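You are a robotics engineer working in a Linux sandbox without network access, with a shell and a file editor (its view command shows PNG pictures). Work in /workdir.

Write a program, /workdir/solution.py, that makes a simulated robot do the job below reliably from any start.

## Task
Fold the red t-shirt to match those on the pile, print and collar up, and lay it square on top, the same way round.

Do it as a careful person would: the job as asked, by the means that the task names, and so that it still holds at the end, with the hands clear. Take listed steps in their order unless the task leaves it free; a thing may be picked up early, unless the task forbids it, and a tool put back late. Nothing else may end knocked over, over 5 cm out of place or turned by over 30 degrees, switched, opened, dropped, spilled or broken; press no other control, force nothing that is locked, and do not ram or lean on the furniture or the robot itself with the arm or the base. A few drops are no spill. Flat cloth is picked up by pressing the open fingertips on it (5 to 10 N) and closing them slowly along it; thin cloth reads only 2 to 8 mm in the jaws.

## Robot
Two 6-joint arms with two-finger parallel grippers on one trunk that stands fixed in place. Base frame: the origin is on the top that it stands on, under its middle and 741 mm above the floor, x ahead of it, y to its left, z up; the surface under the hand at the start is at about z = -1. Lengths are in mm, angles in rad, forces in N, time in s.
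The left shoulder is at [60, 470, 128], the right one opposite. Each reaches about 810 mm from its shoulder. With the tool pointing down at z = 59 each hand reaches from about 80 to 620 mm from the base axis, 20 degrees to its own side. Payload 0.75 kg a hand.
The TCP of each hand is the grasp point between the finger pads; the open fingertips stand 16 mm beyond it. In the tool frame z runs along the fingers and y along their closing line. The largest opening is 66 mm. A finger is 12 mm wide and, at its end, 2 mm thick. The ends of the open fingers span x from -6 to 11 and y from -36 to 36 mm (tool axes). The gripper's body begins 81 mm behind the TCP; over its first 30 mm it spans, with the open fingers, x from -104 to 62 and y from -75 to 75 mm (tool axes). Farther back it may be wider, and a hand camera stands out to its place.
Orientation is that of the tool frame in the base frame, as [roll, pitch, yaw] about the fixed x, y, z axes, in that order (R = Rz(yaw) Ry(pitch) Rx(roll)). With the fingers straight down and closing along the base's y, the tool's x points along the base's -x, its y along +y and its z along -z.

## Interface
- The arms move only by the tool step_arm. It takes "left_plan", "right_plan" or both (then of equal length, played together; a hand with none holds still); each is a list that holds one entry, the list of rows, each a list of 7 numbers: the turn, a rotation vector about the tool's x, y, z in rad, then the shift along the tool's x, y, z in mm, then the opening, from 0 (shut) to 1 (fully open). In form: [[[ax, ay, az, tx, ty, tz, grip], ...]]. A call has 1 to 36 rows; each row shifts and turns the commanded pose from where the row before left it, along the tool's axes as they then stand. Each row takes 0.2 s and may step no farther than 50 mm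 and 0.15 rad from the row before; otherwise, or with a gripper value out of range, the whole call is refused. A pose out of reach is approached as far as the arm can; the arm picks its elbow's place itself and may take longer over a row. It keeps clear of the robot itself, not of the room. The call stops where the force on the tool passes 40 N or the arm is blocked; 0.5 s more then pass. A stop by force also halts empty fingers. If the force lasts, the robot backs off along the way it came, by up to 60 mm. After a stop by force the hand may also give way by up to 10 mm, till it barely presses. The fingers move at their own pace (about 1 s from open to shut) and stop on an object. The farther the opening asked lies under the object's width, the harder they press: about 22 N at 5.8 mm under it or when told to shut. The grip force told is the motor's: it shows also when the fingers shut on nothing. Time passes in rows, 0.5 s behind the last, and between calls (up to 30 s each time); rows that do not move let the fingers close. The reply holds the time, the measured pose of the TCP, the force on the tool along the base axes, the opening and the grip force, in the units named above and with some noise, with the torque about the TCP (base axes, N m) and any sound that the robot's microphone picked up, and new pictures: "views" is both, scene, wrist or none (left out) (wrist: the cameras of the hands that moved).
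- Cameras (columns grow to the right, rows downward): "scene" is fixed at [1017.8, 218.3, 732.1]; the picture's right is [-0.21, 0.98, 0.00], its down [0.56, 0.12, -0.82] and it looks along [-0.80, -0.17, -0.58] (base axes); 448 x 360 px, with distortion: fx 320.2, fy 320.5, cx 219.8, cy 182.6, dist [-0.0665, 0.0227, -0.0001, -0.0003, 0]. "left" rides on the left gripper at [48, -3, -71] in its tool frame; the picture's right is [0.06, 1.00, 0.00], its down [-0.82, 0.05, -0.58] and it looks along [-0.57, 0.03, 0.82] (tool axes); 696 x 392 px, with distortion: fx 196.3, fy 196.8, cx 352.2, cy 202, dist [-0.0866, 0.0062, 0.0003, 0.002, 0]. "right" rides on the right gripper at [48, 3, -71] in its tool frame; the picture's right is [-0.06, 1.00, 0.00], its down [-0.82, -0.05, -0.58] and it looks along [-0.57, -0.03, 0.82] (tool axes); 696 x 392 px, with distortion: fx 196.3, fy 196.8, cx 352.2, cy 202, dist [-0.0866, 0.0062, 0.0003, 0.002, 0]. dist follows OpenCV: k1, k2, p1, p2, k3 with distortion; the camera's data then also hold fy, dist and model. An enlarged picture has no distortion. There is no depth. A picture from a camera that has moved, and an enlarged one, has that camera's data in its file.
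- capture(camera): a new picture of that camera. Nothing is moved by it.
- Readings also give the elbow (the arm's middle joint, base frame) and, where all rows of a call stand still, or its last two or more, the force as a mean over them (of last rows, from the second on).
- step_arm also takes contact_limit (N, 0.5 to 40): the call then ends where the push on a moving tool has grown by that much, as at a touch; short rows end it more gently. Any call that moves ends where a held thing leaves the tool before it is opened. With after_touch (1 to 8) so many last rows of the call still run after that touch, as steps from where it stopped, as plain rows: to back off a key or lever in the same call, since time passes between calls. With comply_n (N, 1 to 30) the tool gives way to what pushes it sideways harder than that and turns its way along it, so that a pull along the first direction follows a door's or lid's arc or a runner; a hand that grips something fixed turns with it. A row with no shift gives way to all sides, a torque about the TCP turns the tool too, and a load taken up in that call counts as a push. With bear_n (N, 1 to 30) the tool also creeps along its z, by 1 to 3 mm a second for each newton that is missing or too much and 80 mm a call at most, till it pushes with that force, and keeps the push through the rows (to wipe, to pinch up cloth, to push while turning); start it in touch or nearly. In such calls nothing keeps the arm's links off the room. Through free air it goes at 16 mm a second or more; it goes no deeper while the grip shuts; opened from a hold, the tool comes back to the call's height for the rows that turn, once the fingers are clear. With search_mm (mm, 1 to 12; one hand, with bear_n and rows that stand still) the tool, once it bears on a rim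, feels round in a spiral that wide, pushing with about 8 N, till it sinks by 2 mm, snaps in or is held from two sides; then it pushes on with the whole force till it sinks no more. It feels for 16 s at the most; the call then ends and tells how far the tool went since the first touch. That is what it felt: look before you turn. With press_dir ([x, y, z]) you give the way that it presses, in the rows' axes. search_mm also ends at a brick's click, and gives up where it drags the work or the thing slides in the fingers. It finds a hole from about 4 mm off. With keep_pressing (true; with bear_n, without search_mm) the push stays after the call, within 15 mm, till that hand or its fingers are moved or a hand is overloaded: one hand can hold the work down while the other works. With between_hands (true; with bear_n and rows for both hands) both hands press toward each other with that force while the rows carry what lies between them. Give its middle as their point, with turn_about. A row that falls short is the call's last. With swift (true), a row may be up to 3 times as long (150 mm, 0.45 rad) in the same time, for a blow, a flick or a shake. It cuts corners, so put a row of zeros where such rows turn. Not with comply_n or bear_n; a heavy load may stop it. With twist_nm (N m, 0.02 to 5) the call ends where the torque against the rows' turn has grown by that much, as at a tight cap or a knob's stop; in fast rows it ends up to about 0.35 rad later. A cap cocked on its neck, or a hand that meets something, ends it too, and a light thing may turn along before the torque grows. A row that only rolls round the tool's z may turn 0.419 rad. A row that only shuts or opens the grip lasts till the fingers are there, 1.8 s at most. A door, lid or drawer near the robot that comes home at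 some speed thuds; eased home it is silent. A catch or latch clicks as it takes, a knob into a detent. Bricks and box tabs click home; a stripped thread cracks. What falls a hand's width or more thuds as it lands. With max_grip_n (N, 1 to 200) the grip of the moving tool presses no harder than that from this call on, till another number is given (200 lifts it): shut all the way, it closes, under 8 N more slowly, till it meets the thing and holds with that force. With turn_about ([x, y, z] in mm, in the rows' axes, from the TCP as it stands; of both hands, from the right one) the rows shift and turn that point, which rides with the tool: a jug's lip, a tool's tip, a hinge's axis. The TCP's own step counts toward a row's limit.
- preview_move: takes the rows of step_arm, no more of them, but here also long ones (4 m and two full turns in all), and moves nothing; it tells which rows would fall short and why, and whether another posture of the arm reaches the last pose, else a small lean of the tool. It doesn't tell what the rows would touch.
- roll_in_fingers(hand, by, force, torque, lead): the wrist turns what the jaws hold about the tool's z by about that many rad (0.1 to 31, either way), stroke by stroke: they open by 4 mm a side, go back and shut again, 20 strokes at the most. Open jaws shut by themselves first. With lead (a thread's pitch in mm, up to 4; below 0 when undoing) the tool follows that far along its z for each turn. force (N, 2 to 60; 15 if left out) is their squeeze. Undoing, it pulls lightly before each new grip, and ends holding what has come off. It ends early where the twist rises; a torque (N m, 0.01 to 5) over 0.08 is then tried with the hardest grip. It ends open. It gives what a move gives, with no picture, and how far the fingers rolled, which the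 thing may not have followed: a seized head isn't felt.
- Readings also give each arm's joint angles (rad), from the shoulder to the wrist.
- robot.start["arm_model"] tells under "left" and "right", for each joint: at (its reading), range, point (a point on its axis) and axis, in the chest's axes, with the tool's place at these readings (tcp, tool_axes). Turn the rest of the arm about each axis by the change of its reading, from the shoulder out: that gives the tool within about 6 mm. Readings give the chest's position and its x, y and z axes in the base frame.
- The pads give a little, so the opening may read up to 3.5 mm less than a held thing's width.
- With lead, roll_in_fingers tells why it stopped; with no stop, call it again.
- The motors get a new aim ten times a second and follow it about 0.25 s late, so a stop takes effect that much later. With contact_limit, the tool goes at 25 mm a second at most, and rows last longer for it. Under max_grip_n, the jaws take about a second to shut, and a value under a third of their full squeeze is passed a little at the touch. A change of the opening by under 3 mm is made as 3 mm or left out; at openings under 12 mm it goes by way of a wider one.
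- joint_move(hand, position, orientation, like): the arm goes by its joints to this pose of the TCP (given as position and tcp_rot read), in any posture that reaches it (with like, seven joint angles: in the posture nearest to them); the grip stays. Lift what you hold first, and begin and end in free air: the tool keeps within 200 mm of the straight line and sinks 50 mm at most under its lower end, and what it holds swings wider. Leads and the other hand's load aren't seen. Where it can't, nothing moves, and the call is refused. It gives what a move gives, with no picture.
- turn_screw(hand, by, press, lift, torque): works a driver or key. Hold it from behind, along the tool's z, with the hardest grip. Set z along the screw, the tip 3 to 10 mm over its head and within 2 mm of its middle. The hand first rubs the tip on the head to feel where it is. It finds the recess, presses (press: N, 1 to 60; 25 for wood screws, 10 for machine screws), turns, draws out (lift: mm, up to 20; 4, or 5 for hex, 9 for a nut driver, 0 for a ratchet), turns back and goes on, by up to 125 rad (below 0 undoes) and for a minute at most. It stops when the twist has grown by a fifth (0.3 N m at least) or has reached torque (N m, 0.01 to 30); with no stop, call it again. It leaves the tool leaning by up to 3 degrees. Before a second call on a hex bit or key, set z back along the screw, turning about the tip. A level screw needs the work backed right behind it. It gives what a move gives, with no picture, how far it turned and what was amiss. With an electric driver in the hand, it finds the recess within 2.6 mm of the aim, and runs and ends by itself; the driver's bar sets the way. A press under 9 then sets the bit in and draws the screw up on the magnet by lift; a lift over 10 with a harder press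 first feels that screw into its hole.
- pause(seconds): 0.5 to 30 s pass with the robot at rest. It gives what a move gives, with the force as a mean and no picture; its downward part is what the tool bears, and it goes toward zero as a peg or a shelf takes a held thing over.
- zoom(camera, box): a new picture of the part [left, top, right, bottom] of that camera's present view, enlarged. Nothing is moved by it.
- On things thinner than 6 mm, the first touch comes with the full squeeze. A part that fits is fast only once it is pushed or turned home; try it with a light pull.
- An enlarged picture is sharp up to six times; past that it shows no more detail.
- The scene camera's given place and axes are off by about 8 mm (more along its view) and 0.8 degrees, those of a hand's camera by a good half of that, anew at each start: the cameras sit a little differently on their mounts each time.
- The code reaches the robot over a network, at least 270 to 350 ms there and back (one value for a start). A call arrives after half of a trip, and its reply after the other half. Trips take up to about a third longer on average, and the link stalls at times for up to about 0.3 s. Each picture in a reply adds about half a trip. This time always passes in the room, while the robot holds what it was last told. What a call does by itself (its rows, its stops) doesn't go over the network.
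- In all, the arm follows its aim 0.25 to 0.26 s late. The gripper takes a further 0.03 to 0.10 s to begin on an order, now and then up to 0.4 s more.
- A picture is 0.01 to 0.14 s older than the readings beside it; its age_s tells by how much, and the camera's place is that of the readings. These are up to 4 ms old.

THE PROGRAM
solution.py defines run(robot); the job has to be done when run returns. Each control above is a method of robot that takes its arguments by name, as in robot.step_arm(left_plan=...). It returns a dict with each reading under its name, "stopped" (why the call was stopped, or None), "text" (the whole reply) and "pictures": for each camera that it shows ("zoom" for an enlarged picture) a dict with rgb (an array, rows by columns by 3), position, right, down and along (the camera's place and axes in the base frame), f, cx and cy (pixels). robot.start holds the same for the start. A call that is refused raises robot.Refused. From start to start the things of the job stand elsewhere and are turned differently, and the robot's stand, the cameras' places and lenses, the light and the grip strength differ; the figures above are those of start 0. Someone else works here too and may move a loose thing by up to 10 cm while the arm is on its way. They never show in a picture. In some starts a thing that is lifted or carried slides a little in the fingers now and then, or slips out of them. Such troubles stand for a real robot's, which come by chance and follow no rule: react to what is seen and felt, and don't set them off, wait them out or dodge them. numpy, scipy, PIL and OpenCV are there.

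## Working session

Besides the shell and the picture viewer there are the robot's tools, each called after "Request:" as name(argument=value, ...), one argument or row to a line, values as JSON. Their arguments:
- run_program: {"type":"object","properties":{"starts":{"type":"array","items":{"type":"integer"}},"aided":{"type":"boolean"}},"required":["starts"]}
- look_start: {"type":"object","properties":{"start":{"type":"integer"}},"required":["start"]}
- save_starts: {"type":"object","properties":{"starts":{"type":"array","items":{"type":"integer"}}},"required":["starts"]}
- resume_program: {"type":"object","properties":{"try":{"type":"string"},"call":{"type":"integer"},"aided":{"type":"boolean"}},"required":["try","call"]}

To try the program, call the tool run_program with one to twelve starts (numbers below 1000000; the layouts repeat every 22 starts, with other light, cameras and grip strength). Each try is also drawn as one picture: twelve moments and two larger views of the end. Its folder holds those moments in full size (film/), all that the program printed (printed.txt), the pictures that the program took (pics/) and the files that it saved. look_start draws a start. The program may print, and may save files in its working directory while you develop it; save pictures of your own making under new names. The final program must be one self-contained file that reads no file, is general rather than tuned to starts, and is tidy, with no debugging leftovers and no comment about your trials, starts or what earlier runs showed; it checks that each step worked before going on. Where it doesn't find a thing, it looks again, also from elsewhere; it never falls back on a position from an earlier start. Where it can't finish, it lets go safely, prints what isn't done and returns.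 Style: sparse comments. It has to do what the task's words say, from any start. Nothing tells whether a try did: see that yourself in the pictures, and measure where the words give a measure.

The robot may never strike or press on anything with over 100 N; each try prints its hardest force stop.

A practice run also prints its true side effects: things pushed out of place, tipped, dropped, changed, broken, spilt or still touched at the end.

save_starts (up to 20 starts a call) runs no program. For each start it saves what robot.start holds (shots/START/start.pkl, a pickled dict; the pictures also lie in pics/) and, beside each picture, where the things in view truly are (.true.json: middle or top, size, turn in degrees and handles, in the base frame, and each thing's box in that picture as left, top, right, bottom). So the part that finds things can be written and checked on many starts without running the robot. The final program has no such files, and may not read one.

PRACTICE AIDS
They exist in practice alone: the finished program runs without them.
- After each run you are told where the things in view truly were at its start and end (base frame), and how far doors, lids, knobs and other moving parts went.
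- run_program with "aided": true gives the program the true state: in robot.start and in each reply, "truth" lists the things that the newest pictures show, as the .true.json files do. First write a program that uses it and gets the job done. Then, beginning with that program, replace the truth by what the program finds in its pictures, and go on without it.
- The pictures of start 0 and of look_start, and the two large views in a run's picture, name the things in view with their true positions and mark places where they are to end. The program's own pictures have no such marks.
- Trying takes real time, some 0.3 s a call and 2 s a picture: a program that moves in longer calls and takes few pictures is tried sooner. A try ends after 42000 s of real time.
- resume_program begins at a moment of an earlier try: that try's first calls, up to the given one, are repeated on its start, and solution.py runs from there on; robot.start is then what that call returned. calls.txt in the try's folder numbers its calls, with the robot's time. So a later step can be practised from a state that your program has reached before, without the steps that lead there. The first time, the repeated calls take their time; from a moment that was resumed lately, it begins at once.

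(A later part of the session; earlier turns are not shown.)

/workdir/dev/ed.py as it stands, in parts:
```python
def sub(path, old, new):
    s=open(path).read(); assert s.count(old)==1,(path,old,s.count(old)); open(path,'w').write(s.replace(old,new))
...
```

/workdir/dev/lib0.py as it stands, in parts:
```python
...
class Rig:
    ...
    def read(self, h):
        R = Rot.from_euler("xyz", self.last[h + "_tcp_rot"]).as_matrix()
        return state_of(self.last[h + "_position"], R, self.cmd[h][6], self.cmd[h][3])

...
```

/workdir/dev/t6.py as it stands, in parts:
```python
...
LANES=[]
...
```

```bash
cd /workdir && cat src/d_job.py; cat src/z_dbg.py
```

```text
# ---------------------------------------------------------------- the steps of the job

BODY_WIDTH, BODY_LENGTH = 345.0, 465.0
CUFF_CORNER, SHOULDER_SLOPE = np.array([88.0, 338.0]), 0.57
COLLAR_LINE = np.linspace([-70, BODY_LENGTH], [70 - BODY_WIDTH, BODY_LENGTH], 8)
GYRATION = 90.0
VAR = {'tip': 17, 'tilt': 1.0, 'wide': 435, 'cuff': 45, 'collar_bite': 38, 'extra': 16, 'hold': 'side', 'bite': 26, 'drag': 45, 'brush': 25, 'flop': 45}


def partly(yaws, grips, share):
    """The hands' yaws when they have made only a share of their turns."""
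    return {h: yaws[h] - (1 - share) * grip.turn for h, grip in grips.items()}


class Job(Bench):
    @property
    def hands(self):
        """The hand on the pile's side, and the other one."""
        return HANDS if self.pile.centre[1] > 0 else HANDS[::-1]

    @property
    def strip_width(self):
        """Soft creases open a little, so they are laid closer together than the pile is wide."""
        return self.pile.width - 10

    def take(self, grips, *legs, **limits):
        """Pinches the cloth, unless the arms could not carry it along the legs."""
        states = self.plan(grips, *legs, **limits)
        if states:
            self.pinch(states, grips)
        return bool(states)

    def handle(self, grips, *legs, onward=(0, 0), **limits):
        if not self.take(grips, *legs, **limits):
            return False
        for leg in legs:
            self.carry(*leg(self.yaws))
        self.let_go(onward)
        return True

    def tip_pairs(self):
        """Pairs of tips for the left and right hand. Sleeves and hem corners lie far apart and away from the print."""
        ink = sum(cloth_map(self.views, self.level + z)[1] for z in (10, 25, 40)) * morph(self.mask, cv2.MORPH_DILATE, 10)
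        near_print = cv2.GaussianBlur(ink, (0, 0), 45 / CELL)
        near_print /= near_print.max() + 1e-3

        def merit(pair):
            left, right = pair
            apart = left[0] - right[0]
            return (np.linalg.norm(apart) + 20 * unit(apart)[1] - 300 * (left[2] + right[2])
                    - 200 * sample(near_print, [left[0], right[0]]).sum())

        pairs = [p for p in itertools.permutations(tips(self.mask), 2) if unit(p[0][0] - p[1][0])[1] > -0.3]
        dbg("pairs", [(round(merit(p)), p[0][0].round().tolist(), p[1][0].round().tolist()) for p in sorted(pairs, key=merit, reverse=True)[:3]])  #D
        return [dict(zip(HANDS, p)) for p in sorted(pairs, key=merit, reverse=True)]

    def find_place(self, angles, handed, resting, border, reaches):
        """The frame that keeps resting points on the table, a border off the pile and (hand, point, least, most) in reach."""
        origins = GRID[::3, ::3].reshape(-1, 2)
        origins = origins[(origins[:, 0] > 60) & (abs(origins[:, 1]) < 480)]
        options = []
        for angle in angles:
            frame = Flank([0, 0], angle, handed)
            cost = 3 * np.maximum(15 - self.table_room(origins[:, None] + frame.place(resting)).min(axis=1), 0)
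            if len(border):
                cost += np.maximum(45 - self.pile.distance(origins[:, None] + frame.place(border)).min(axis=1), 0) ** 2 / 100
            for hand, point, least, most in reaches:
                points = origins + frame.place(point)
                distance = reach(hand, points)
                cramped = np.maximum(np.maximum(160 - np.linalg.norm(points, axis=1), 90 - points[:, 0]), 0)
                cost += ((distance - distance.clip(least, most)) ** 2 + cramped ** 2) / 40
                cost += 0.03 * abs(distance - distance.clip(least + 60, most - 80))
            options.append(Flank(origins[cost.argmin()], angle, handed))
            options[-1].cost = cost.min() + 15 * abs(angle - np.mean(angles))
        return min(options, key=lambda frame: frame.cost)

    def lane(self, length, span, border, grips):
        """A place to lay the shirt out, away from the robot, so that the hands get at the next (hand, point) grips."""
        inner, outer = self.hands
        reaches = [(h, [way * span / 2, up], least, most) for h, way in ((inner, 1), (outer, -1))
                   for up, least, most in ((-20, 190, 680), (length - BITE, 230, 725))]
        resting = [[-60, 0], [60, 0], [-BODY_WIDTH / 2, length], [80, length - 15]]
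        return self.find_place(-SIDE[inner] * np.radians(np.arange(-5, 56, 5)), SIDE[inner], resting,
                               [*border, [0, 0], [0, length / 2]], reaches + [(h, p, 245, 680) for h, p in grips])

    def across(self, lane, up, z, span, yaws, tilt=0.0):
        """A stop with the hands across a lane. Tilt lowers the one on the pile's side."""
        return self.holding({h: (*lane.place([half * np.cos(tilt), up]), z - half * np.sin(tilt))
                             for h, half in zip(self.hands, (span / 2, -span / 2))}, yaws, spread=0.65 * abs(tilt))

    def shake_out(self, pair):
        """Lifts the shirt by two tips, holds one above the other so that it unrolls, and lays it down."""
        lane = self.lane(335, VAR['wide'], np.linspace([175, -40], [240, 310], 5), zip(self.hands, ([150, 0], [-150, 0])))
        grips = {h: TipGrip(tip, wrap(lane.angle + SIDE[h] * np.pi / 2 - angle_of(tip[1]))) for h, tip in pair.items()}
        span = np.linalg.norm(grips["left"].point - grips["right"].point)
        wide = max(span, VAR['wide'])

        def lift(yaws):
            aloft = Flank([320, -210 * lane.handed], 0, lane.handed)
            return [self.across(aloft, 0, 200, span, yaws), self.across(aloft, 0, 380, wide - 15, yaws, VAR['tilt']),
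                    self.across(lane, 100, 450, wide, yaws)]

        def lay(yaws):
            return [self.across(lane, up, z, wide, yaws) for up, z in ((-20, 400), (-20, 330), (300, 50), (315, 30), (290, 12))]

        dbg("shake_out", lane.corner, np.degrees(lane.angle).round(), round(lane.cost))  #D
        return self.handle(grips, lift, lay, dearest=2)

    def spread_out(self, flank):
        """Hangs the shirt up by its hem, so that the shoulders fall open, and lays it out, pleated where room is short."""
        inner, outer = self.hands
        span = min(flank.width, BODY_WIDTH + 5) - 2 * BITE
        lanes = {length: self.lane(length, span, [[170, 25], [210, 140], [160, 240], [160, length]],
                                   [(h, [way * 160, up]) for h, up in ((inner, 85), (outer, length - 15)) for way in (1, -1)])
                 for length in (330, 360, 390, BODY_LENGTH)}
        length, lane = min(lanes.items(), key=lambda item: item[1].cost - 0.25 * item[0])
        corners = sorted((edge_near(self.mask, flank.place([out, 0])) for out in (-BITE, BITE - flank.width)),
                         key=lambda p: p @ heading(lane.angle - np.pi / 2))
        grips = {h: EdgeGrip(p + BITE * flank.up, -flank.up, unit(p - q)) for h, p, q in zip(HANDS, corners, corners[::-1])}
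        grips["left"].turn = grips["right"].turn = turn = wrap(lane.angle + np.pi / 2 - angle_of(corners[0] - corners[1]))
        hang, pleat = BODY_LENGTH - BITE + 10, (BODY_LENGTH - length) / 2

        def lift(yaws):
            start = np.mean(corners, axis=0) + 100 * flank.up
            return [self.across(Flank(start + share * (lane.corner - start), lane.angle - (1 - share) * turn, lane.handed),
                                0, z, span, partly(yaws, grips, share)) for share, z in ((0, 250), (0.3, 440), (0.7, 490), (1, 480))]

        def lay(yaws):
            ahead = length - 100
            return [self.across(lane, up, z, span, yaws) for up, z in (
                (-20, hang), (ahead, hang - ahead), (ahead - pleat, hang - ahead - pleat), (length - BITE, 15))]

        dbg("spread_out", lane.corner, np.degrees(lane.angle).round(), length, round(lane.cost), round(span))  #D
        if self.handle(grips, lift, lay, onward=15 * lane.up):
            self.laid = lane.angle + np.pi
        return self.laid is not None

    def draw_in(self, pair):
        """Draws the shirt by one of two tips, so that they come to lie side by side between the arms."""
        spots = GRID[::4, ::4].reshape(-1, 2)
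        cramped = 5 * np.maximum(50 - self.room(spots), 0)
        half = np.linalg.norm(pair["left"][0] - pair["right"][0]) / 2
        goals = {h: spots[np.argmin(np.linalg.norm(spots - [290, half * SIDE[h] - 90 * SIDE[self.hands[0]]], axis=1) + cramped)]
                 for h in HANDS}
        middle = GRID[self.mask].mean(axis=0)
        for end in sorted(HANDS, key=lambda h: -np.linalg.norm(goals[h] - middle)):
            tip, goal = pair[end], goals[end]
            hand = min(HANDS, key=lambda h: abs(reach(h, tip[0]) - 380))
            grip = TipGrip(tip, np.clip(wrap(angle_of(goal - middle) - angle_of(tip[1])), -1, 1))
            dbg("draw_in", tip[0], goal)  #D
            if np.linalg.norm(goal - tip[0]) > 70 and self.handle(
                    {hand: grip}, lambda yaws: [self.holding({hand: (*goal, z)}, yaws, step=35) for z in (35, 10)]):
                return True
        return False

    def folding_place(self, border=COLLAR_LINE):
        """Where the far side of the shirt should lie for folding: collar toward the pile, all of it within reach."""
        sleeve_hand, hem_hand = self.hands
        side = SIDE[sleeve_hand]
        crease = (self.pile.width - BODY_WIDTH) / 2
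        resting = [[crease - 35, 0], [crease, BODY_LENGTH - 30], [20 - BODY_WIDTH, 20], [-BODY_WIDTH - CUFF_CORNER[0] - 25, CUFF_CORNER[1]]]
        reaches = [(hem_hand, [10 - BODY_WIDTH, BITE], 235, 600), (sleeve_hand, [-BODY_WIDTH - 60, 340], 0, 630),
                   (sleeve_hand, [0, 340], 0, 700), (hem_hand, [crease - 15, BODY_LENGTH - 40], 0, 635)]
        return self.find_place(side * np.radians(np.arange(86, 115, 4)), -side, resting, border, reaches)

    def hem_grip(self, flank):
        return EdgeGrip(edge_near(self.mask, flank.place([0, BITE])) - BITE * flank.out, flank.out, -flank.up)

    def turn_over(self, flank, fold):
        """Lifts the shirt by a sleeve and a hem corner, lays it across before the robot and, with fold, folds that side in."""
        sleeve_hand, hem_hand = self.hands
        goal = self.folding_place()
        edge = flank.own(outline(self.mask))
        cuff = edge[(edge @ [1, 0.7]).argmax()]
        ring = edge[abs(np.linalg.norm(edge - cuff, axis=1) - 60) < 4]
        along = unit(ring[(ring @ [-1, 1]).argmax()] - cuff)
        upward, level_upward = np.array([along[1], -along[0]]), heading(np.pi / 2 - SHOULDER_SLOPE)
        grips = {hem_hand: self.hem_grip(flank), sleeve_hand: EdgeGrip(
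            edge_near(self.mask, flank.place(cuff + VAR['cuff'] * along)) - BITE * flank.way(upward), flank.way(upward))}
        grips[hem_hand].turn = turn = wrap(goal.angle - flank.angle)
        grips[sleeve_hand].turn = turn + wrap(angle_of(goal.way(level_upward * [-1 if fold else 1, 1])) - angle_of(flank.way(upward)) - turn)
        held = {hem_hand: np.array([-BITE, BITE]),
                sleeve_hand: CUFF_CORNER + VAR['cuff'] * heading(np.pi - SHOULDER_SLOPE) - (BITE - 5) * level_upward}
        line = grips[sleeve_hand].point - grips[hem_hand].point
        nearest = {hem_hand: -BODY_WIDTH - 35, sleeve_hand: -BODY_WIDTH - CUFF_CORNER[0] - 20}
        aside = next(d for d in range(0, 400, 10) if np.linalg.norm(goal.place([nearest[sleeve_hand], held[sleeve_hand][1] - d])) > 150)

        def hanging(out, z, yaws, back=0.0, **pace):
            return self.holding({h: (*goal.place([np.clip(out, nearest[h], p[0]), p[1] - back]), max(z + p[0], 28))
                                 for h, p in held.items()}, yaws, **pace)

        def turning(share, z, yaws):
            middle = (1 - share) * (grips[hem_hand].point + line / 2 - 100 * flank.out) + share * goal.place([-260, 185 - aside])
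            frame = Flank(middle, angle_of(line) + share * (turn + wrap(flank.angle - angle_of(line))), goal.handed)
            return self.holding({h: (*frame.place([0, p[1] - 185]), z + p[0]) for h, p in held.items()}, partly(yaws, grips, share))

        def lift(yaws):
            return [turning(share, z, yaws) for share, z in ((0, 200), (0.25, 360), (0.5, 460), (0.75, 480), (1, 480))]

        def lay(yaws):
            return [hanging(-500, 480, yaws, aside), hanging(-500, 450, yaws, aside), hanging(-BODY_WIDTH - 15, BODY_WIDTH + 5, yaws),
                    hanging(-100, 110, yaws), hanging(-15, 25, yaws, step=35)]

        def finish(yaws):
            if fold:
                return self.arc(goal, held, dict.fromkeys(HANDS, (self.strip_width - BODY_WIDTH) / 2), yaws)
            return [self.holding({h: (*goal.place(p), 14) for h, p in held.items()}, yaws)]

        dbg("turn_over", fold, goal.corner, np.degrees(goal.angle).round(), round(goal.cost), aside, cuff.round(), along.round(2))  #D
        return self.handle(grips, lift, lay, finish, onward=-fold * VAR['brush'] * goal.out)

    def arc(self, flank, held, creases, yaws):
        """Stops that swing held points of a flank over a crease that runs along it."""
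        stops = []
        for angle in np.radians([50, 90, 130, 160, 180]):
            points = {h: (*flank.place([creases[h] + (p[0] - creases[h]) * np.cos(angle), p[1]]),
                          18 + 0.7 * (p[0] - creases[h]) * np.sin(angle)) for h, p in held.items()}
            stops.append(self.holding(points, yaws, 0.16 * angle * flank.out, step=30))
        return stops

    def fold_side(self, flank):
        """Folds the second side in by its hem corner and cuff, so that the shirt is as wide as the pile."""
        sleeve_hand, hem_hand = self.hands
        out, up = flank.own(GRID[self.mask]).T
        cuff = flank.place([out.max() - 38, up[abs(out - out.max() + 25) < 5].mean()])
        grips = {hem_hand: self.hem_grip(flank), sleeve_hand: EdgeGrip(cuff, flank.out, bite=34)}
        held = {h: flank.own(grip.point) for h, grip in grips.items()}
        rungs = np.arange(30, flank.length - 50, 10)
        slope, far = theilslopes([out[abs(up - r) < 5].min() for r in rungs], rungs, method="joint")[:2]
        creases = {h: far + slope * p[1] + self.strip_width for h, p in held.items()}
        held[sleeve_hand][1] += 6
        dbg("fold_side", held, creases)  #D
        return self.handle(grips, lambda yaws: self.arc(flank, held, creases, yaws), onward=-VAR['brush'] * flank.out)

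    def sides_at(self, box, up):
        """Where the shirt's two sides lie across a box."""
        own = box.own(GRID[self.mask])
        return np.percentile(own[abs(own[:, 1] - up) < 8, 0], [0.5, 99.5])

    def fold_in_half(self, strip):
        """Lifts the shoulders, which draws the hem within reach, and lays them on it."""
        own = strip.own(GRID[self.mask])
        collar, hem = np.percentile(own[:, 1], 99.8), -strip.length / 2
        near_first = sorted(self.sides_at(strip, collar - 65) + [17, -17], key=lambda a: a * strip.across[0])
        corners = {h: np.array([a, own[abs(own[:, 0] - a) < 4, 1].max()]) for h, a in zip(self.hands, near_first)}
< truncated lines 246-264 >
...trip.length), collar, corners, draw, jut)  #D
        if not self.take(grips, lift, lay):
            return False
        self.carry(*lift(self.yaws), views="both")
        seen = strip.own(GRID[cloth_map(self.pictures(), self.level + 8)[0]])
        seen = seen[(abs(seen[:, 0]) < strip.width / 2) & (abs(seen[:, 1] - hem - draw) < 90), 1]
        end = np.percentile(seen, 4) if len(seen) > 500 else hem + draw
        dbg("hem end", hem + draw, end)  #D
        dbg_map("drawn", self.pictures(), self.level + 8, [cloth_map(self.pictures(), self.level + 8)[0]], [strip.place([[-120, end], [120, end]])])  #D
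        self.carry(*lay(self.yaws, end))
        self.let_go(-VAR['flop'] * strip.up)
        return True

    def stack(self, packet):
        """Hangs the folded shirt up by both ends of its fold, and draws it onto the pile collar first."""
        pile, bite = self.pile, VAR['bite']
        own = packet.own(GRID[self.mask])
        sides = self.sides_at(packet, 35 - packet.length / 2) + [bite, -bite]
        held = dict(zip(HANDS, sorted(sides, key=lambda a: -a * pile.across[1])))
        grips = {h: EdgeGrip(packet.place([a, own[abs(own[:, 0] - a) < 6, 1].min() + bite]),
                             np.sign(a) * packet.across if VAR['hold'] == 'side' else -packet.up, bite=bite) for h, a in held.items()}
        grips["left"].turn = grips["right"].turn = turn = wrap(pile.angle - packet.angle)
        half = np.ptp(sides) / 2 + (8 if VAR['hold'] == 'side' else 3)
        top, hang, end = pile.height - self.level + 5, pile.length + VAR['extra'] - bite, bite - pile.length / 2 - 8
        first = end + hang + VAR['drag']

        def over(frame, up, z, yaws):
            return self.holding({h: (*frame.place([np.sign(a) * half, up]), z) for h, a in held.items()}, yaws, step=30)

        def lift(yaws):
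            start = packet.place([0, 80 - packet.length / 2])
            return [over(Box(start + share * (pile.place([0, first]) - start), packet.angle + share * turn), 0,
                         top + hang + 30, partly(yaws, grips, share)) for share in np.linspace(0, 1, 5)]

        def touch(yaws):
            return [over(pile, up, top + z, yaws) for up, z in ((first, hang - 5), (end + 130, 125))]

        def lay(yaws):
            return [over(pile, up, top + z, yaws) for up, z in ((end + 30, 50), (end, 16))]

        dbg("stack", packet.centre, packet.angle, packet.width, packet.length, turn, sides)  #D
        return self.handle(grips, lift, touch, lay, onward=-15 * (VAR['hold'] == 'end') * pile.up)

    def awkwardness(self, pile):
        """By how much a pile misses the zone in which both hands can draw a shirt onto it."""
        run_up = pile.length / 2 + 55
        misses = [np.maximum(10 - self.table_room(pile.place([[a, run_up] for a in (-pile.width / 2, pile.width / 2)])), 0)]
        for h in HANDS:
            across = SIDE[h] * np.sign(pile.across[1]) * (pile.width / 2 - 20)
            spots = pile.place([[across, run_up], [across, 20 - pile.length / 2]])
            misses += [reach(h, spots) - reach(h, spots).clip([140, 230], 710), np.maximum(90 - spots[:, 0], 0)]
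        return np.linalg.norm(misses)

    def slides(self):
        """Arcs along which a push on one side moves the pile, as (effort, its poses, that side, the push's slant)."""
        pile = self.pile
        for face, slant, distance, turn in itertools.product(range(4), np.linspace(-0.3, 0.3, 5), range(15, 340, 15),
                                                             np.linspace(-0.9, 0.9, 19)):
            way = pile.angle + (face - 1) * np.pi / 2 + slant
            if GYRATION ** 2 * abs(turn) / distance + 110 * abs(slant) < (78, 62)[face % 2]:
                yield 0.1 * distance + 15 * abs(turn) + 20 * abs(slant), [
                    Box(pile.centre + distance * k * np.sinc(turn * k / 2 / np.pi) * heading(way + turn * k / 2),
                        pile.angle + turn * k, pile.width, pile.length) for k in np.linspace(0, 1, 5)]

    def pushing(self, poses):
        """Stops at which the open fingertips of one hand push a box through its poses, or None."""
        first, way = poses[0], poses[2].own(poses[3].centre) - poses[2].own(poses[1].centre)
        inward = heading(np.round(angle_of(way) / np.pi * 2) * np.pi / 2)
        beside = GYRATION ** 2 * (poses[3].angle - poses[1].angle) * np.array([way[1], -way[0]]) / (way @ way)
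        place = beside - way * (abs(inward) @ [first.width, first.length] / 2 + 5 + beside @ inward) / (way @ inward)
        steps = [(first, 45, 90), (first, 35, 10), *((p, 0, 10) for p in poses), (poses[-1], 20, 14), (poses[-1], 30, 90)]
        for lean, hand in itertools.product((0.5 if self.stacked else 0.35, 0.3, 0.2, 0.6, 0.1), self.hands):
            ahead = bearing(hand, poses[2].place(place))
            yaw = ahead + wrap(angle_of(poses[2].place(inward) - poses[2].centre) + np.pi - ahead)
            states = [np.array([*p.place(place - back * inward), self.floor + z, yaw + p.angle - poses[2].angle,
                                *lean * (p.place(inward) - p.centre), 1]) for p, back, z in steps]
            if all(inverse(hand, s, 1) is not None for s in states[1:-1]):
                states = [reaching(hand, s[:3], s[3], 1, s[4:6]) for s in states]
                if all(arm_balls(hand, s, STAND_BALLS) is not None for s in states):
                    return [{hand: s} for s in states]
        return None

    def shove(self, cost, both_ways=True):
        """Slides the pile to where cost is least, and from where it can be slid back. Returns False if no push helps."""
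        keep_off = depth_in(self.mask)
        rim = np.array([p for p in itertools.product(np.linspace(-0.5, 0.5, 5), repeat=2) if 0.5 in np.abs(p)])

        def crowding(poses):
            points = np.concatenate([p.place(rim * [p.width, p.length]) for p in poses])
            return max(25 - self.table_room(points).min(), 0) + max(35 + sample(keep_off, points).max(), 0)

        present = cost(self.pile)
        options = [(cost(poses[-1]) + effort + 3 * crowding(poses[2:]), poses)
                   for effort, poses in self.slides() if cost(poses[-1]) < present - 10]
        for _, poses in sorted(options, key=lambda o: o[0])[:300]:
            stops = self.pushing(poses)
            if stops and sample(keep_off, [s[:2] for stop in stops for s in stop.values()]).max() < -45 and (
                    not both_ways or self.pushing(poses[::-1])):
                dbg("shove", stops[2], round(present), round(cost(poses[-1])), poses[-1].centre.round(), np.degrees(poses[-1].angle).round())  #D
                self.arms.travel({h: self.aside(h) for h in HANDS} | stops[0], views="both")
                self.check_unmoved(self.pictures())
                self.arms.move(*(stop | {"step": 22} for stop in stops[1:]))
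                self.pile.centre, lost = poses[-1].centre, self.pile
                self.look(poses[-1].centre)
                if self.pile is lost:
                    raise Setback("the pile is not where it was pushed")
                return True
        return False

    def shove_until(self, cost, enough, **options):
        for _ in range(4):
            if cost(self.pile) < enough or not self.shove(cost, **options):
                break

    def clear_folding_place(self):
        best = self.folding_place(border=())
        if self.folding_place().cost > best.cost + 12:
            self.shove_until(lambda pile: max(65 - pile.distance(best.place(COLLAR_LINE)).min(), 0) + 0.2 * self.awkwardness(pile), 35)

    def misplacement(self, pile):
        return np.hypot(np.linalg.norm(pile.centre - self.home.centre), 80 * wrap(pile.angle - self.home.angle))

    def inspect(self):
        """Checks how the shirt lies on the pile, and from then on takes the two as one."""
        self.look(self.pile.centre)
        pile = self.pile
        top = folded_top(self.views, self.cloth & (pile.distance(GRID) < 80), self.level)
        dbg_map("end", self.views, pile.height + 20, [], [pile])  #D
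        if top is None:
            raise Setback("the shirt does not lie on the pile")
        dbg("TOP", pile.own(top.centre).round(), round(top.width), round(top.length), np.degrees(wrap(top.angle - pile.angle)).round(), top.height - self.level, (pile.own(top.print) - pile.own(pile.print)).round(), pile.distance(outline(top.mask)).max().round())  #D
        if abs(wrap(top.angle - pile.angle)) > 0.3:
            raise Setback("the shirt lies askew")
        self.home = Box(self.home.place(pile.own(top.centre)), self.home.angle + wrap(top.angle - pile.angle))
        self.set_pile(top)
        self.stacked = True

    def next_step(self):
        """Does what the shirt's present shape calls for, and returns its name."""
        side = SIDE[self.hands[0]]
        ink = area((self.ink > 0.4) & self.mask)
        box = fit_box(self.mask, side * np.pi / 2)
        dbg("box", box.centre.round(), np.degrees(box.angle).round(), round(box.width), round(box.length), round(area(self.mask) / box.width / box.length, 2), "ink", ink)  #D
        if abs(box.width - self.pile.width) < 50 and abs(area(self.mask) / (box.width * box.length) - 1) < 0.1:
            if ink > 2500 and abs(box.length - self.pile.length) < 45:
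                self.shove_until(self.awkwardness, 30)
                if self.stack(fit_box(self.mask, box.angle + np.pi)):
                    self.stacked = "unchecked"
                    return "stack"
            if ink < 600 and abs(box.length - BODY_LENGTH) < 45 and box.width < 245 and self.fold_in_half(box):
                return "half"
        found, self.laid = flanks(self.mask, self.laid), None
        dbg("flanks", [(f.corner.round().tolist(), round(np.degrees(f.angle)), f.handed, round(f.doubt), round(f.width), round(f.length), int(f.open)) for f in found])  #D
        for flank in found:
            if ink < 600 and flank.length > BODY_LENGTH - 30 and flank.width < BODY_WIDTH - 40 and flank.open and self.fold_side(flank):
                return "side"
        wanted = side if ink > 1500 else -side
        for flank in sorted(found, key=lambda f: f.handed != wanted):
            if flank.open and flank.handed in (wanted, side):
                self.clear_folding_place()
                if self.turn_over(flank, flank.handed == wanted):
                    return "turn"
        for flank in found:
            if self.spread_out(flank):
                return "spread"
        pair = self.tip_pairs()[0]
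        if self.shake_out(pair):
            return "shake"
        if self.draw_in(pair):
            return "draw"
        raise Setback("the shirt is out of reach")


# ======================= development only
import os, pickle, time, traceback, inspect
_log, _t0, _n, _vf = [], time.time(), [0], [None]
np.set_printoptions(suppress=True, linewidth=200)


def dbg(*a):
    if _vf[0] is None:
        print(*a)
    else:
        print(*a, file=_vf[0], flush=True)


def dbg_move(arms, hands, n):
    o = arms.reply
    known = ("t:", "left_", "right_", "chest", "left joints allow", "right joints allow")
    who = [f.function for f in inspect.stack(0)[2:6] if f.function not in ("move", "travel", "run")][:2]
    dbg(f"[{_n[0]}] {'<'.join(who)} t={o['t']} real={time.time() - _t0:.0f} rows={n}", 
        *[l[:110] for l in o["text"].split("\n") if not l.startswith(known)],
        *[f"| {h[0]} {arms.state[h][:3].round().astype(int)} e{(arms.measured(h) - arms.state[h])[:3].round().astype(int)} F{np.round(o[h + '_force']).astype(int)} w{o[h + '_gripper_width']}" for h in hands])


def dbg_why(arms, stops, start):
    for i, stop in enumerate(stops):
        for row in arms.path([stop], start=start):
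            if not arms.fits(row):
                bad = [h + (" ik" if inverse(h, row[h]) is None else " hit") for h in HANDS if arm_balls(h, row[h], arms.obstacles) is None]
                return f"stop {i} {bad or 'each other'} " + str({h: row[h].round(1).tolist()[:6] for h in HANDS})
        start = row
    return "hover"


def truth(name="red t-shirt"):
    for n, what, kw, o in _log[::-1]:
        for x in o.get("truth", []):
            if x["name"] == name:
                return x


def mosaic(views, height):
    acc, ws = np.zeros(GRID.shape[:2] + (3,)), np.zeros(GRID.shape[:2])
    for v in views:
        rgb, clear, one, steep = v.from_above(height, v.data["rgb"], v.clear, np.ones_like(v.grey))
        w = ((clear > .99) + 1e-4 * (one > .99)) * np.clip(steep, 0, 1) ** 14
        acc += rgb * w[..., None]; ws += w
    return (acc / (ws[..., None] + 1e-30)).astype(np.uint8)[..., ::-1].copy()


def dbg_map(name, views, height, masks=(), lines=(), points=()):
    im = cv2.resize(mosaic(views, height), None, fx=2, fy=2, interpolation=cv2.INTER_CUBIC)
    px = lambda p: np.round(((np.asarray(p)[..., :2] - CORNER) / CELL * 2 + .5)[..., ::-1]).astype(np.int32)
    for m, col in zip(masks, [(0, 255, 0), (255, 128, 0), (255, 255, 255)]):
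        cs = cv2.findContours(m.astype(np.uint8), cv2.RETR_LIST, cv2.CHAIN_APPROX_NONE)[0]
        cv2.polylines(im, [c * 2 for c in cs], True, col, 1)
    for l in lines:
        if isinstance(l, Box):
            l = l.place(np.array([[0, 1], [1, 1], [1, -1], [-1, -1], [-1, 1], [0, 1], [0, .7]]) * [l.width / 2, l.length / 2])
        cv2.polylines(im, [px(l)], True, (255, 255, 0), 1)
    for p in points:
        cv2.circle(im, tuple(map(int, px(p))), 4, (0, 255, 255), 1)
    for x in range(-100, 750, 100):
        for y in range(-700, 750, 100):
            cv2.drawMarker(im, tuple(map(int, px([x, y]))), (0, 0, 0) if x and y else (255, 0, 0), cv2.MARKER_CROSS, 5, 1)
    if _vf[0] is not None:
        cv2.imwrite(f"m{_n[0]:03d}_{name}.jpg", im)
    return im


class _Spy:
    def __init__(self, robot):
        self.robot, self.start = robot, robot.start
        self.keep("start", {}, robot.start)

    def keep(self, what, kw, o):
        o = dict(o)
        o["pictures"] = {c: {**{k: v for k, v in p.items() if k != "rgb"}, "jpg": cv2.imencode(".png", p["rgb"][..., ::-1])[1]} for c, p in o.get("pictures", {}).items()}
        _log.append((_n[0], what, kw, o))
        with open("log.pkl", "ab") as f:
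            pickle.dump(_log[-1], f)

    def __getattr__(self, what):
        if what == "Refused":
            return self.robot.Refused
        def call(**kw):
            _n[0] += 1
            o = getattr(self.robot, what)(**kw)
            self.keep(what, kw, o)
            return o
        return call


def dbg_keep(name, value):
    if _vf[0] is not None:
        with open("log.pkl", "ab") as f:
            pickle.dump((_n[0], name, value, {}), f)


_run = globals().get("run")


def run(robot):
    _vf[0] = open("verbose.txt", "w")
    try:
        (globals().get("experiment") or _run)(_Spy(robot))
    except Exception:
        dbg(traceback.format_exc())
        print("CRASH", traceback.format_exc().splitlines()[-1][:200])
    print(f"real {time.time() - _t0:.0f} s")
```

```bash
cd /workdir && sed -n 238,270p src/d_job.py; echo ------; cat dev/t6.py; echo ------; cat dev/all6.sh; echo -----; cat dev/e5.py; echo -----; cat dev/t3.py; echo ----; cat dev/ed.py; cat dev/build.py; cat dev/env.py; cat dev/e6.py dev/e7.py
```

```text
        return np.percentile(own[abs(own[:, 1] - up) < 8, 0], [0.5, 99.5])

    def fold_in_half(self, strip):
        """Lifts the shoulders, which draws the hem within reach, and lays them on it."""
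        own = strip.own(GRID[self.mask])
        collar, hem = np.percentile(own[:, 1], 99.8), -strip.length / 2
        near_first = sorted(self.sides_at(strip, collar - 65) + [17, -17], key=lambda a: a * strip.across[0])
        corners = {h: np.array([a, own[abs(own[:, 0] - a) < 4, 1].max()]) for h, a in zip(self.hands, near_first)}
        grips = {h: EdgeGrip(strip.place(p - [0, VAR['collar_bite']]), strip.up, bite=VAR['collar_bite'], leeway=0.3) for h, p in corners.items()}
        length = self.pile.length + VAR['extra']
        jut = 2 * length + 15 - (collar - hem)
        fold_edge = np.linspace([-strip.width / 2, collar - length], [strip.width / 2, collar - length], 7)
        draw = next((d for d in range(0, 260, 5) if self.pile.distance(strip.place(fold_edge + [0, d])).min() < 50
                     or max(reach(h, strip.place([p[0], hem + d])) for h, p in corners.items()) < 615), 260)

        def at(neck, z, yaws, lean=0.0):
            """A stop for the neck's place along the strip, were it to lie level."""
            return self.holding({h: (*strip.place([p[0], neck + collar - p[1] + VAR['collar_bite']]), z) for h, p in corners.items()},
                                yaws, lean * strip.up, step=32)

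        def lift(yaws):
            return [self.holding({h: (*strip.place(p + [0, draw - VAR['collar_bite'] - 75]), 150) for h, p in corners.items()}, yaws, step=32)]

        def lay(yaws, end=hem + draw):
            return [at(end - jut + back, z, yaws, lean) for back, z, lean in ((175, 175, 0), (75, 120, 0.1), (20, 60, 0.2), (0, 32, 0.3))]

        dbg("fold_in_half", strip.centre.round(), round(strip.width), round(strip.length), collar, corners, draw, jut)  #D
        if not self.take(grips, lift, lay):
            return False
        self.carry(*lift(self.yaws), views="both")
        seen = strip.own(GRID[cloth_map(self.pictures(), self.level + 8)[0]])
        seen = seen[(abs(seen[:, 0]) < strip.width / 2) & (abs(seen[:, 1] - hem - draw) < 90), 1]
        end = np.percentile(seen, 4) if len(seen) > 500 else hem + draw
------
"""plan all steps on ideal shapes"""
exec(open('/workdir/dev/env.py').read()); exec(open('/workdir/dev/fake.py').read())
C=pickle.load(open('/workdir/dev/cache.pkl','rb'))
dbg_move=lambda *a:None; dbg_map=lambda *a:None
Job.check_unmoved=lambda *a:None
def box(d):
    b=Box([0,0],0); vars(b).update(d); return b
def poly(P):
    m=np.zeros(GRID.shape[:2],np.uint8); cv2.fillPoly(m,[np.round((np.array(P)-CORNER)/CELL)[:,::-1].astype(np.int32)],1); return m>0
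last=[None]; _dbg=dbg
LANES=[]
def dbg(*a):
    if a[0] in('shake_out','spread_out','turn_over','fold_in_half'): LANES.append(a)
    if a[0]=='shove': last[0]=a[4],np.radians(a[5])
    if a[0]=='no plan' and len(a)>2 or '-v' in sys.argv: _dbg(*a)
def moved(j,at=None):
    p=Box(*last[0],j.pile.width,j.pile.length); p.height=j.pile.height; p.mask=j.pile.mask; j.set_pile(p); R.append('push')
Job.look=moved
class NoView:
    ink=cloth=clear=None
    def from_above(self,h,*l): return [np.zeros(GRID.shape[:2],np.float32)]*(len(l)+1)
Job.pictures=lambda j:[NoView()]
for k,c in C.items():
    if [a for a in sys.argv[1:] if a!='-v'] and k not in sys.argv[1:]: continue
    t=time.time()
    j=Job(Fake(c['start'])); j.level=j.floor=c['level']; j.table=box(c['table']); j.set_pile(box(c['pile'])); j.mask=c['mask']; j.ink=0*j.mask; j.home=Box(j.pile.centre,j.pile.angle)
    R=[]; ok=lambda n,v: R.append(n if v else n.upper()+'-FAILS')
    side=SIDE[j.hands[0]]; LANES.clear()
    j.clear_folding_place(); ok('shake',j.shake_out(c['pair']))
    l=LANES[0]; l=Flank(l[1],np.radians(l[2]),side)
    j.mask=poly(l.place([(-172,0),(172,0),(172,215),(245,300),(225,320),(-225,320),(-245,300),(-172,215)]))
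    ok('spread',any(j.spread_out(f) for f in flanks(j.mask)))
    l=LANES[-1]; n=l[3]; l=Flank(l[1],np.radians(l[2]),side)
    H=np.array([(62,0),(222,50),(205,140),(150,135),(172,n)]); m=poly(l.place(np.r_[H,H[::-1]*[-1,1]]))
    for name,hd in (('turnUP',side),('turnDOWN',-side)):
        j.mask=m; F=[f for f in flanks(m,l.angle+np.pi) if f.handed==hd and f.open]
        j.clear_folding_place(); ok(name,F and j.turn_over(F[0],True))
    g=j.folding_place()
    j.mask=poly(g.place([[-75,0],[-75,442],[-110,465],[-235,465],[-435,338],[-383,258],[-345,290],[-345,0]]))
    ok('side',j.fold_side(max(flanks(j.mask),key=lambda f:f.length)))
    j.mask=poly(g.place([[-70,0],[-70,440],[-110,465],[-235,465],[-275,440],[-275,0]]))
    ok('half',j.fold_in_half(fit_box(j.mask,side*np.pi/2)))
    e=LANES[-1][-2]-30
    j.mask=poly(g.place([[-70,e],[-70,e+232],[-275,e+232],[-275,e]]))
    j.shove_until(j.awkwardness,30)
    P,PA,AW=j.pile.centre,j.pile.angle,j.awkwardness(j.pile); VAR['hold']='end'; ok('stackE',j.stack(fit_box(j.mask,-side*np.pi/2))); VAR['hold']='side'
    ok('stack',j.stack(fit_box(j.mask,-side*np.pi/2)))
    j.mask=j.mask&False; j.stacked=True
    j.shove_until(j.misplacement,25,both_ways=False)
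    print('#####',k,j.home.centre.round(),*[(l[1].round().astype(int).tolist(),*map(int,l[2:5 if l[0][1] in 'pu' else 4])) for l in LANES[:3]],e+30,*R,P.round(),round(np.degrees(PA)),round(AW),round(j.misplacement(j.pile)),j.arms.reply['t'],round(time.time()-t),flush=True)
------
cd /workdir; python3 dev/t6.py 110 111 113 114 116 117 119 121 2>&1 | cut -c1-250 > /tmp/o1 & python3 dev/t6.py 122 123 128 129 14 16 5 61 2>&1 | cut -c1-250 > /tmp/o2; wait; cat /tmp/o1 /tmp/o2
-----
def experiment(robot):
    VAR.update(VARS.get(int(os.getcwd().split('start')[-1]), {}))
    j = Job(robot)
    j.survey()
    dbg_keep("floor", (j.floor, vars(j.pile)))
    done = []
    for k in range(10):
        try:
            if not k: j.clear_folding_place()
            what = j.next_step()
        except Setback as e:
            what = "!" + str(e)[:40]; dbg("SETBACK", e)
            if j.yaws: j.let_go()
        done.append(what)
        if what == "stack":
            j.look(j.pile.centre)
            top = folded_top(j.views, j.cloth & (j.pile.distance(GRID) < 80), j.level)
            if top: dbg("TOP", j.pile.own(top.centre).round(), round(top.width), round(top.length), np.degrees(wrap(top.angle - j.pile.angle)).round(), top.height - j.level, j.pile.own(top.print).round())
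            dbg_map("end", j.views, j.pile.height + 20, [], [j.pile])
            break
        j.look()
        if len(done) - len(set(done)) > 1 or time.time() - _t0 > 4000: break
    print(*done, j.arms.reply["t"])
VARS = {116: {'edge': 25}, 16: {'edge': 25, 'collar_bite': 30}, 123: {'edge': 25}, 113: {'collar_bite': 30, 'side_bite': 20}, 5: {'collar_bite': 46, 'side_bite': 32}, 122: {'edge': -25}}
-----
exec(open('/workdir/dev/env.py').read()); exec(open('/workdir/dev/fake.py').read())
def job(run_,ns=range(1,12)):
    L=load(run_); j=Job(Fake(L[0][3])); j.errors,j.level=[l[2] for l in L if l[1]=='calibration'][0][:2]; j.floor=j.level
    get=lambda ns:[View(c,o).correct(j.errors) for n,what,kw,o in L if n in ns and o for c in rgb(o)['pictures']]
    V=get(range(1,12)); j.table=find_table(V,j.level); j.interpret(V); j.get=get; j.L=L
    return j
if __name__=='__main__':
  dbg_move=lambda *a:None
  ims=[]
  for d in sorted(glob.glob('runs/008_*'))+sorted(glob.glob('runs/007_*')):
    j=job(d[5:]); print('==',d,[(t['centre'],t['yaw']+90) for t in j.L[11][3]['truth'] if 'fold' in t['name'] and t['centre'][2]>15]); t=time.time()
    j.feel_table(); p=j.tip_pairs()[0]
    print(j.shake_out(p) or ('draw',j.draw_in(p)), round(time.time()-t,1))
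    if d[-2:] in('16','61') and '007' in d:
        j.interpret(j.get((23,24,25)))
        for f in flanks(j.mask): print(f.corner,f.angle,f.handed,f.misfit,f.width,f.length,j.turn_over(f))
    g=j.folding_place()
    ims.append(dbg_map('',j.views,j.level+6,[j.mask],[j.pile,j.table,g.place([[-70,0],[-70,465],[-345,430],[-435,330],[-345,290],[-345,0],[0,0]])],[t[0] for t in p.values()]))
  mont(ims,'pics/a.png',4,500)
----
def sub(path, old, new):
    s=open(path).read(); assert s.count(old)==1,(path,old,s.count(old)); open(path,'w').write(s.replace(old,new))
def block(path, first, upto, new):
    s=open(path).read(); a=s.index(first); b=s.index(upto,a+1) if upto else len(s); open(path,'w').write(s[:a]+new+s[b:])
A,B,C,D=['/workdir/src/'+n for n in('a_arm.py','b_see.py','c_work.py','d_job.py')]
import sys,re,glob
"""python3 dev/build.py [final | experiment file]"""
arg=sys.argv[1] if len(sys.argv)>1 else None
parts=[open(f).read().rstrip('\n')+'\n' for f in sorted(glob.glob('/workdir/src/[a-y]_*.py'))]
src='\n\n'.join(parts)
if arg=='final':
    src=''.join(l for l in src.splitlines(True) if not l.rstrip().endswith('#D'))
else:
    if arg: src+='\n\n'+open(arg).read()
    src+=open('/workdir/src/z_dbg.py').read()
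compile(src,'solution.py','exec')
open('/workdir/solution.py','w').write(src)
print(len(src.splitlines()),'lines')
import sys,glob,pickle
sys.path.insert(0,'/workdir/dev')
for f in sorted(glob.glob('/workdir/src/*.py')):
    exec(compile(open(f).read(),f,'exec'))
from mont import mont
def load(run):
    L=[]
    with open(f'/workdir/runs/{run}/log.pkl','rb') as f:
        while True:
            try: L.append(pickle.load(f))
            except EOFError: break
    return L
def rgb(o):
    for p in o.get('pictures',{}).values():
        if 'jpg' in p: p['rgb']=cv2.imdecode(p.pop('jpg'),1)[...,::-1].copy()
    return o
def tp():
    for n, what, kw, o in _log[::-1]:
        T = [(np.round(t['centre'][:2]).astype(int).tolist(), round(t['yaw'] + 90)) for t in o.get('truth', []) if 'fold' in t['name']]
        if len(T) == 2: return T
def experiment(robot):
    j = Job(robot)
    j.survey()
    home = j.pile
    print(tp())
    keep = depth_in(j.mask)
    for k in range(3):
        if j.awkwardness(j.pile) < (50 if k else 0) or not j.shove(j.awkwardness, keep): break
        j.look(); print('in', round(j.awkwardness(j.pile)), tp()); dbg(tp())
    away = lambda p: np.hypot(np.linalg.norm(p.centre - home.centre), 100 * wrap(p.angle - home.angle))
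    for k in range(3):
        if away(j.pile) < 22 or not j.shove(away, keep): break
        j.look(); print('back', round(away(j.pile)), tp()); dbg(tp())
def experiment(robot):
    arms = Arms(robot.robot)
    rng = np.random.default_rng(int(os.getcwd().split('start')[-1]))
    out = []; t0 = time.time()
    while time.time() - t0 < 100:
        h = 'left'
        if rng.random() < .7:
            p = SHOULDER[h][:2] + rng.uniform(140, 300) * heading(rng.uniform(-1.9, .3))
        else:
            p = rng.uniform(70, 200) * heading(rng.uniform(-.9, 1.6))
        z = rng.choice([-5, -5, 10, 30, 60, 120, 300, 480])
        s = np.array([*p, z, bearing(h, p) + rng.uniform(-2.8, 2.8), *rng.uniform(0, .6) * heading(rng.uniform(0, 7)), rng.choice([0, .65, 1])])
        if inverse(h, s, 1) is None: continue
        try:
            rows = [{h: reaching(h, [330, 330, 200], s[3], s[6])}, {h: s}]
            o = robot.robot.preview_move(**arms.encode(rows, [h])[0])
        except Exception as e:
            out.append((s, 'EXC ' + str(e))); continue
        out.append((s, o['text']))
    pickle.dump(out, open('prev.pkl', 'wb')); print(len(out))
```

```bash
cd /workdir && cat > /tmp/p.py <<'E'
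exec(open('dev/ed.py').read())
sub('dev/t6.py',"    if a[0] in('shake_out','spread_out','turn_over','fold_in_half'): LANES.append(a)","    if a[0] in('shake_out','spread_out','turn_over','fold_in_half'): LANES.append(a if a[0]!='turn_over' else (a[0],)+a[2:])")
E
python3 /tmp/p.py; diff /tmp/src_013/d_job.py src/d_job.py | sed -n 1,200p | grep -n "^<" | head -80; python3 dev/t6.py 5 2>&1 | cut -c1-300
```

```text
2:< BODY_WIDTH, BODY_LENGTH, SLEEVE_REACH = 345.0, 465.0, 90.0
3:< SHOULDER_TIP, SHOULDER_SLOPE = 394.0, 0.64
8:< VAR = {'tilt': 1.35, 'wide': 425, 'edge': -5, 'collar_bite': 38, 'side_bite': 26, 'extra': 16}
9:< 
10:< 
11:< def tip_grip(tip, turn):
12:<     grip = Grip(tip[0] - 20 * tip[1], [heading(angle_of(tip[1]) + np.pi / 2)], 0.8, 50)
13:<     grip.turn = turn
14:<     return grip
18:<     def handle(self, grips, *legs, **limits):
22:<         self.let_go()
26:<         grips = {h: tip_grip(tip, wrap(lane.angle + SIDE[h] * np.pi / 2 - angle_of(tip[1]))) for h, tip in pair.items()}
30:<             return [self.across(aloft, 0, 200, span, yaws), self.across(aloft, 0, 340, wide - 20, yaws, 0.7),
31:<                     self.across(aloft, 0, 400, wide - 15, yaws, VAR['tilt']), {"rows": 2},
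32:<                     self.across(aloft, 0, 440, wide - 10, yaws, 0.7), self.across(lane, 100, 450, wide, yaws)]
37:<         return self.handle(grips, lift, lay, dearest=1.5)
41:<             ahead = length - 80
45:<         return self.handle(grips, lift, lay)
51:<     def draw_in(self, tip):
52:<         """Draws the shirt by a tip to where both hands reach it."""
57:<         goal = spots[np.argmin(np.linalg.norm(spots - [290, 0], axis=1) + 5 * np.maximum(50 - self.room(spots), 0))]
58:<         hand = min(HANDS, key=lambda h: reach(h, tip[0]))
59:<         turn = np.clip(wrap(angle_of(goal - GRID[self.mask].mean(axis=0)) - angle_of(tip[1])), -1, 1)
60:<         dbg("draw_in", tip[0], goal)  #D
61:<         return self.handle({hand: tip_grip(tip, turn)},
62:<                            lambda yaws: [self.holding({hand: (*goal, z)}, yaws, step=35) for z in (35, 10)])
79:<         resting = [[crease - 35, 0], [crease, BODY_LENGTH - 30], [20 - BODY_WIDTH, 20], [-BODY_WIDTH - SLEEVE_REACH, 320]]
80:<         reaches = [(hem_hand, [10 - BODY_WIDTH, BITE], 235, 600), (sleeve_hand, [-BODY_WIDTH - 25, 370], 0, 620),
81:<                    (sleeve_hand, [-20, 370], 0, 680), (hem_hand, [crease - 15, BODY_LENGTH - 40], 0, 635)]
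87:<     def turn_over(self, flank):
88:<         """Lifts the shirt by a shoulder and a hem corner, lays it face down before the robot and folds that side in."""
93:<         out, up = flank.own(GRID[self.mask]).T
94:<         upward = unit(np.array([SHOULDER_SLOPE, 1]))
95:<         shoulder = flank.place([VAR['edge'], up[abs(out - VAR['edge']) < 3].max()])
96:<         slant = flank.place(upward) - flank.corner
97:<         grips = {hem_hand: self.hem_grip(flank), sleeve_hand: EdgeGrip(shoulder - BITE * slant, slant)}
98:<         grips["left"].turn = grips["right"].turn = turn = wrap(goal.angle - flank.angle)
110:<                 sleeve_hand: [VAR['edge'], SHOULDER_TIP - SHOULDER_SLOPE * VAR['edge']] - BITE * upward}
111:<         run_up = next((d for d in range(75, 0, -5) if np.linalg.norm(goal.place([-BODY_WIDTH - d, held[sleeve_hand][1]])) > 135), 0)
112:<         nearest = {hem_hand: -BODY_WIDTH, sleeve_hand: -BODY_WIDTH - run_up}
119:<         def hanging(out, z, yaws, **pace):
120:<             return self.holding({h: (*goal.place([np.clip(out, nearest[h], p[0]), p[1]]), max(z + p[0], 28))
125:<             middle = (1 - share) * (shoulder + grips[hem_hand].point - 200 * flank.out) / 2 + share * goal.place([-260, 200])
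126:<             frame = Flank(middle, flank.angle + share * turn, goal.handed)
127:<             return self.holding({h: (*frame.place([0, p[1] - 200]), z + p[0]) for h, p in held.items()}, partly(yaws, grips, share))
133:<             return [turning(share, z, yaws) for share, z in ((0, 220), (0.25, 380), (0.5, 470), (0.75, 480), (1, 480))]
137:<             return [hanging(-450, 450, yaws), hanging(-BODY_WIDTH, BODY_WIDTH + 15, yaws), hanging(-100, 110, yaws), hanging(50, 0, yaws, step=35)]
142:<         def fold(yaws):
143:<             return self.arc(goal, held, dict.fromkeys(HANDS, (self.strip_width - BODY_WIDTH) / 2), yaws)
150:<         dbg("turn_over", goal.corner, np.degrees(goal.angle).round(), round(goal.cost), run_up, flank.own(shoulder).round())  #D
151:<         return self.handle(grips, lift, lay, fold)
156:<         return self.handle(grips, lambda yaws: self.arc(flank, held, creases, yaws))
160:<         self.let_go()
164:<         """Lifts the folded shirt by both sides of its open end, and lays it on the pile fold first."""
165:<         pile = self.pile
166:<         up = packet.length / 2 - 58
167:<         sides = dict(zip(HANDS, sorted(self.sides_at(packet, up), key=lambda a: -a * pile.across[1])))
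168:<         grips = {h: EdgeGrip(packet.place([a - np.sign(a) * VAR['side_bite'], up]), np.sign(a) * packet.across, bite=VAR['side_bite']) for h, a in sides.items()}
178:<         held = {h: a - np.sign(a) * (VAR['side_bite'] - 6) for h, a in sides.items()}
179:<         top, hang = pile.height - self.level + 5, up + packet.length / 2
185:<         def turning(share, yaws):
186:<             frame = Box((1 - share) * packet.place([0, up - 0.6 * hang]) + share * pile.place([0, up - hang]), packet.angle + share * turn)
187:<             return self.holding({h: (*frame.place([a, 0]), top + hang + 45) for h, a in held.items()}, partly(yaws, grips, share), step=30)
192:<             return [turning(share, yaws) for share in np.linspace(0, 1, 5)]
no plan (7700, [('right', [387.0, -317.0], 308), ('left', [144.0, -208.0], 25)]) 
   [-1.3  0.8] stop 6 ['left hit'] {'left': [85.3, -126.0, 514.5, 0.8, 0.1, -1.3], 'right': [241.7, -406.9, 448.4, -1.3, 0.3, 0.1]} 
   [-1.  -2.3] stop 6 ['left hit'] {'left': [122.4, -115.4, 514.5, -2.3, 0.1, -1.3], 'right': [264.8, -400.3, 448.4, -1.0, 0.3, 0.1]} 
   [-0.8  0.8] stop 6 ['left hit'] {'left': [85.3, -126.0, 514.5, 0.8, 0.1, -1.3], 'right': [241.7, -406.9, 448.4, -0.8, 0.3, 0.1]} 
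   [-1.8  0.8] stop 6 ['left hit'] {'left': [85.3, -126.0, 514.5, 0.8, 0.1, -1.3], 'right': [241.7, -406.9, 448.4, -1.8, 0.3, 0.1]}
##### 5 [261. 221.] ([188, -98], -25, 11) ([172, -30], -30, 360, 19) ([615, -330], 106, 8, 0) 235 shake spread TURNUP-FAILS TURNDOWN-FAILS side half stackE stack [261. 221.] -174 4 0 126.1 32
```

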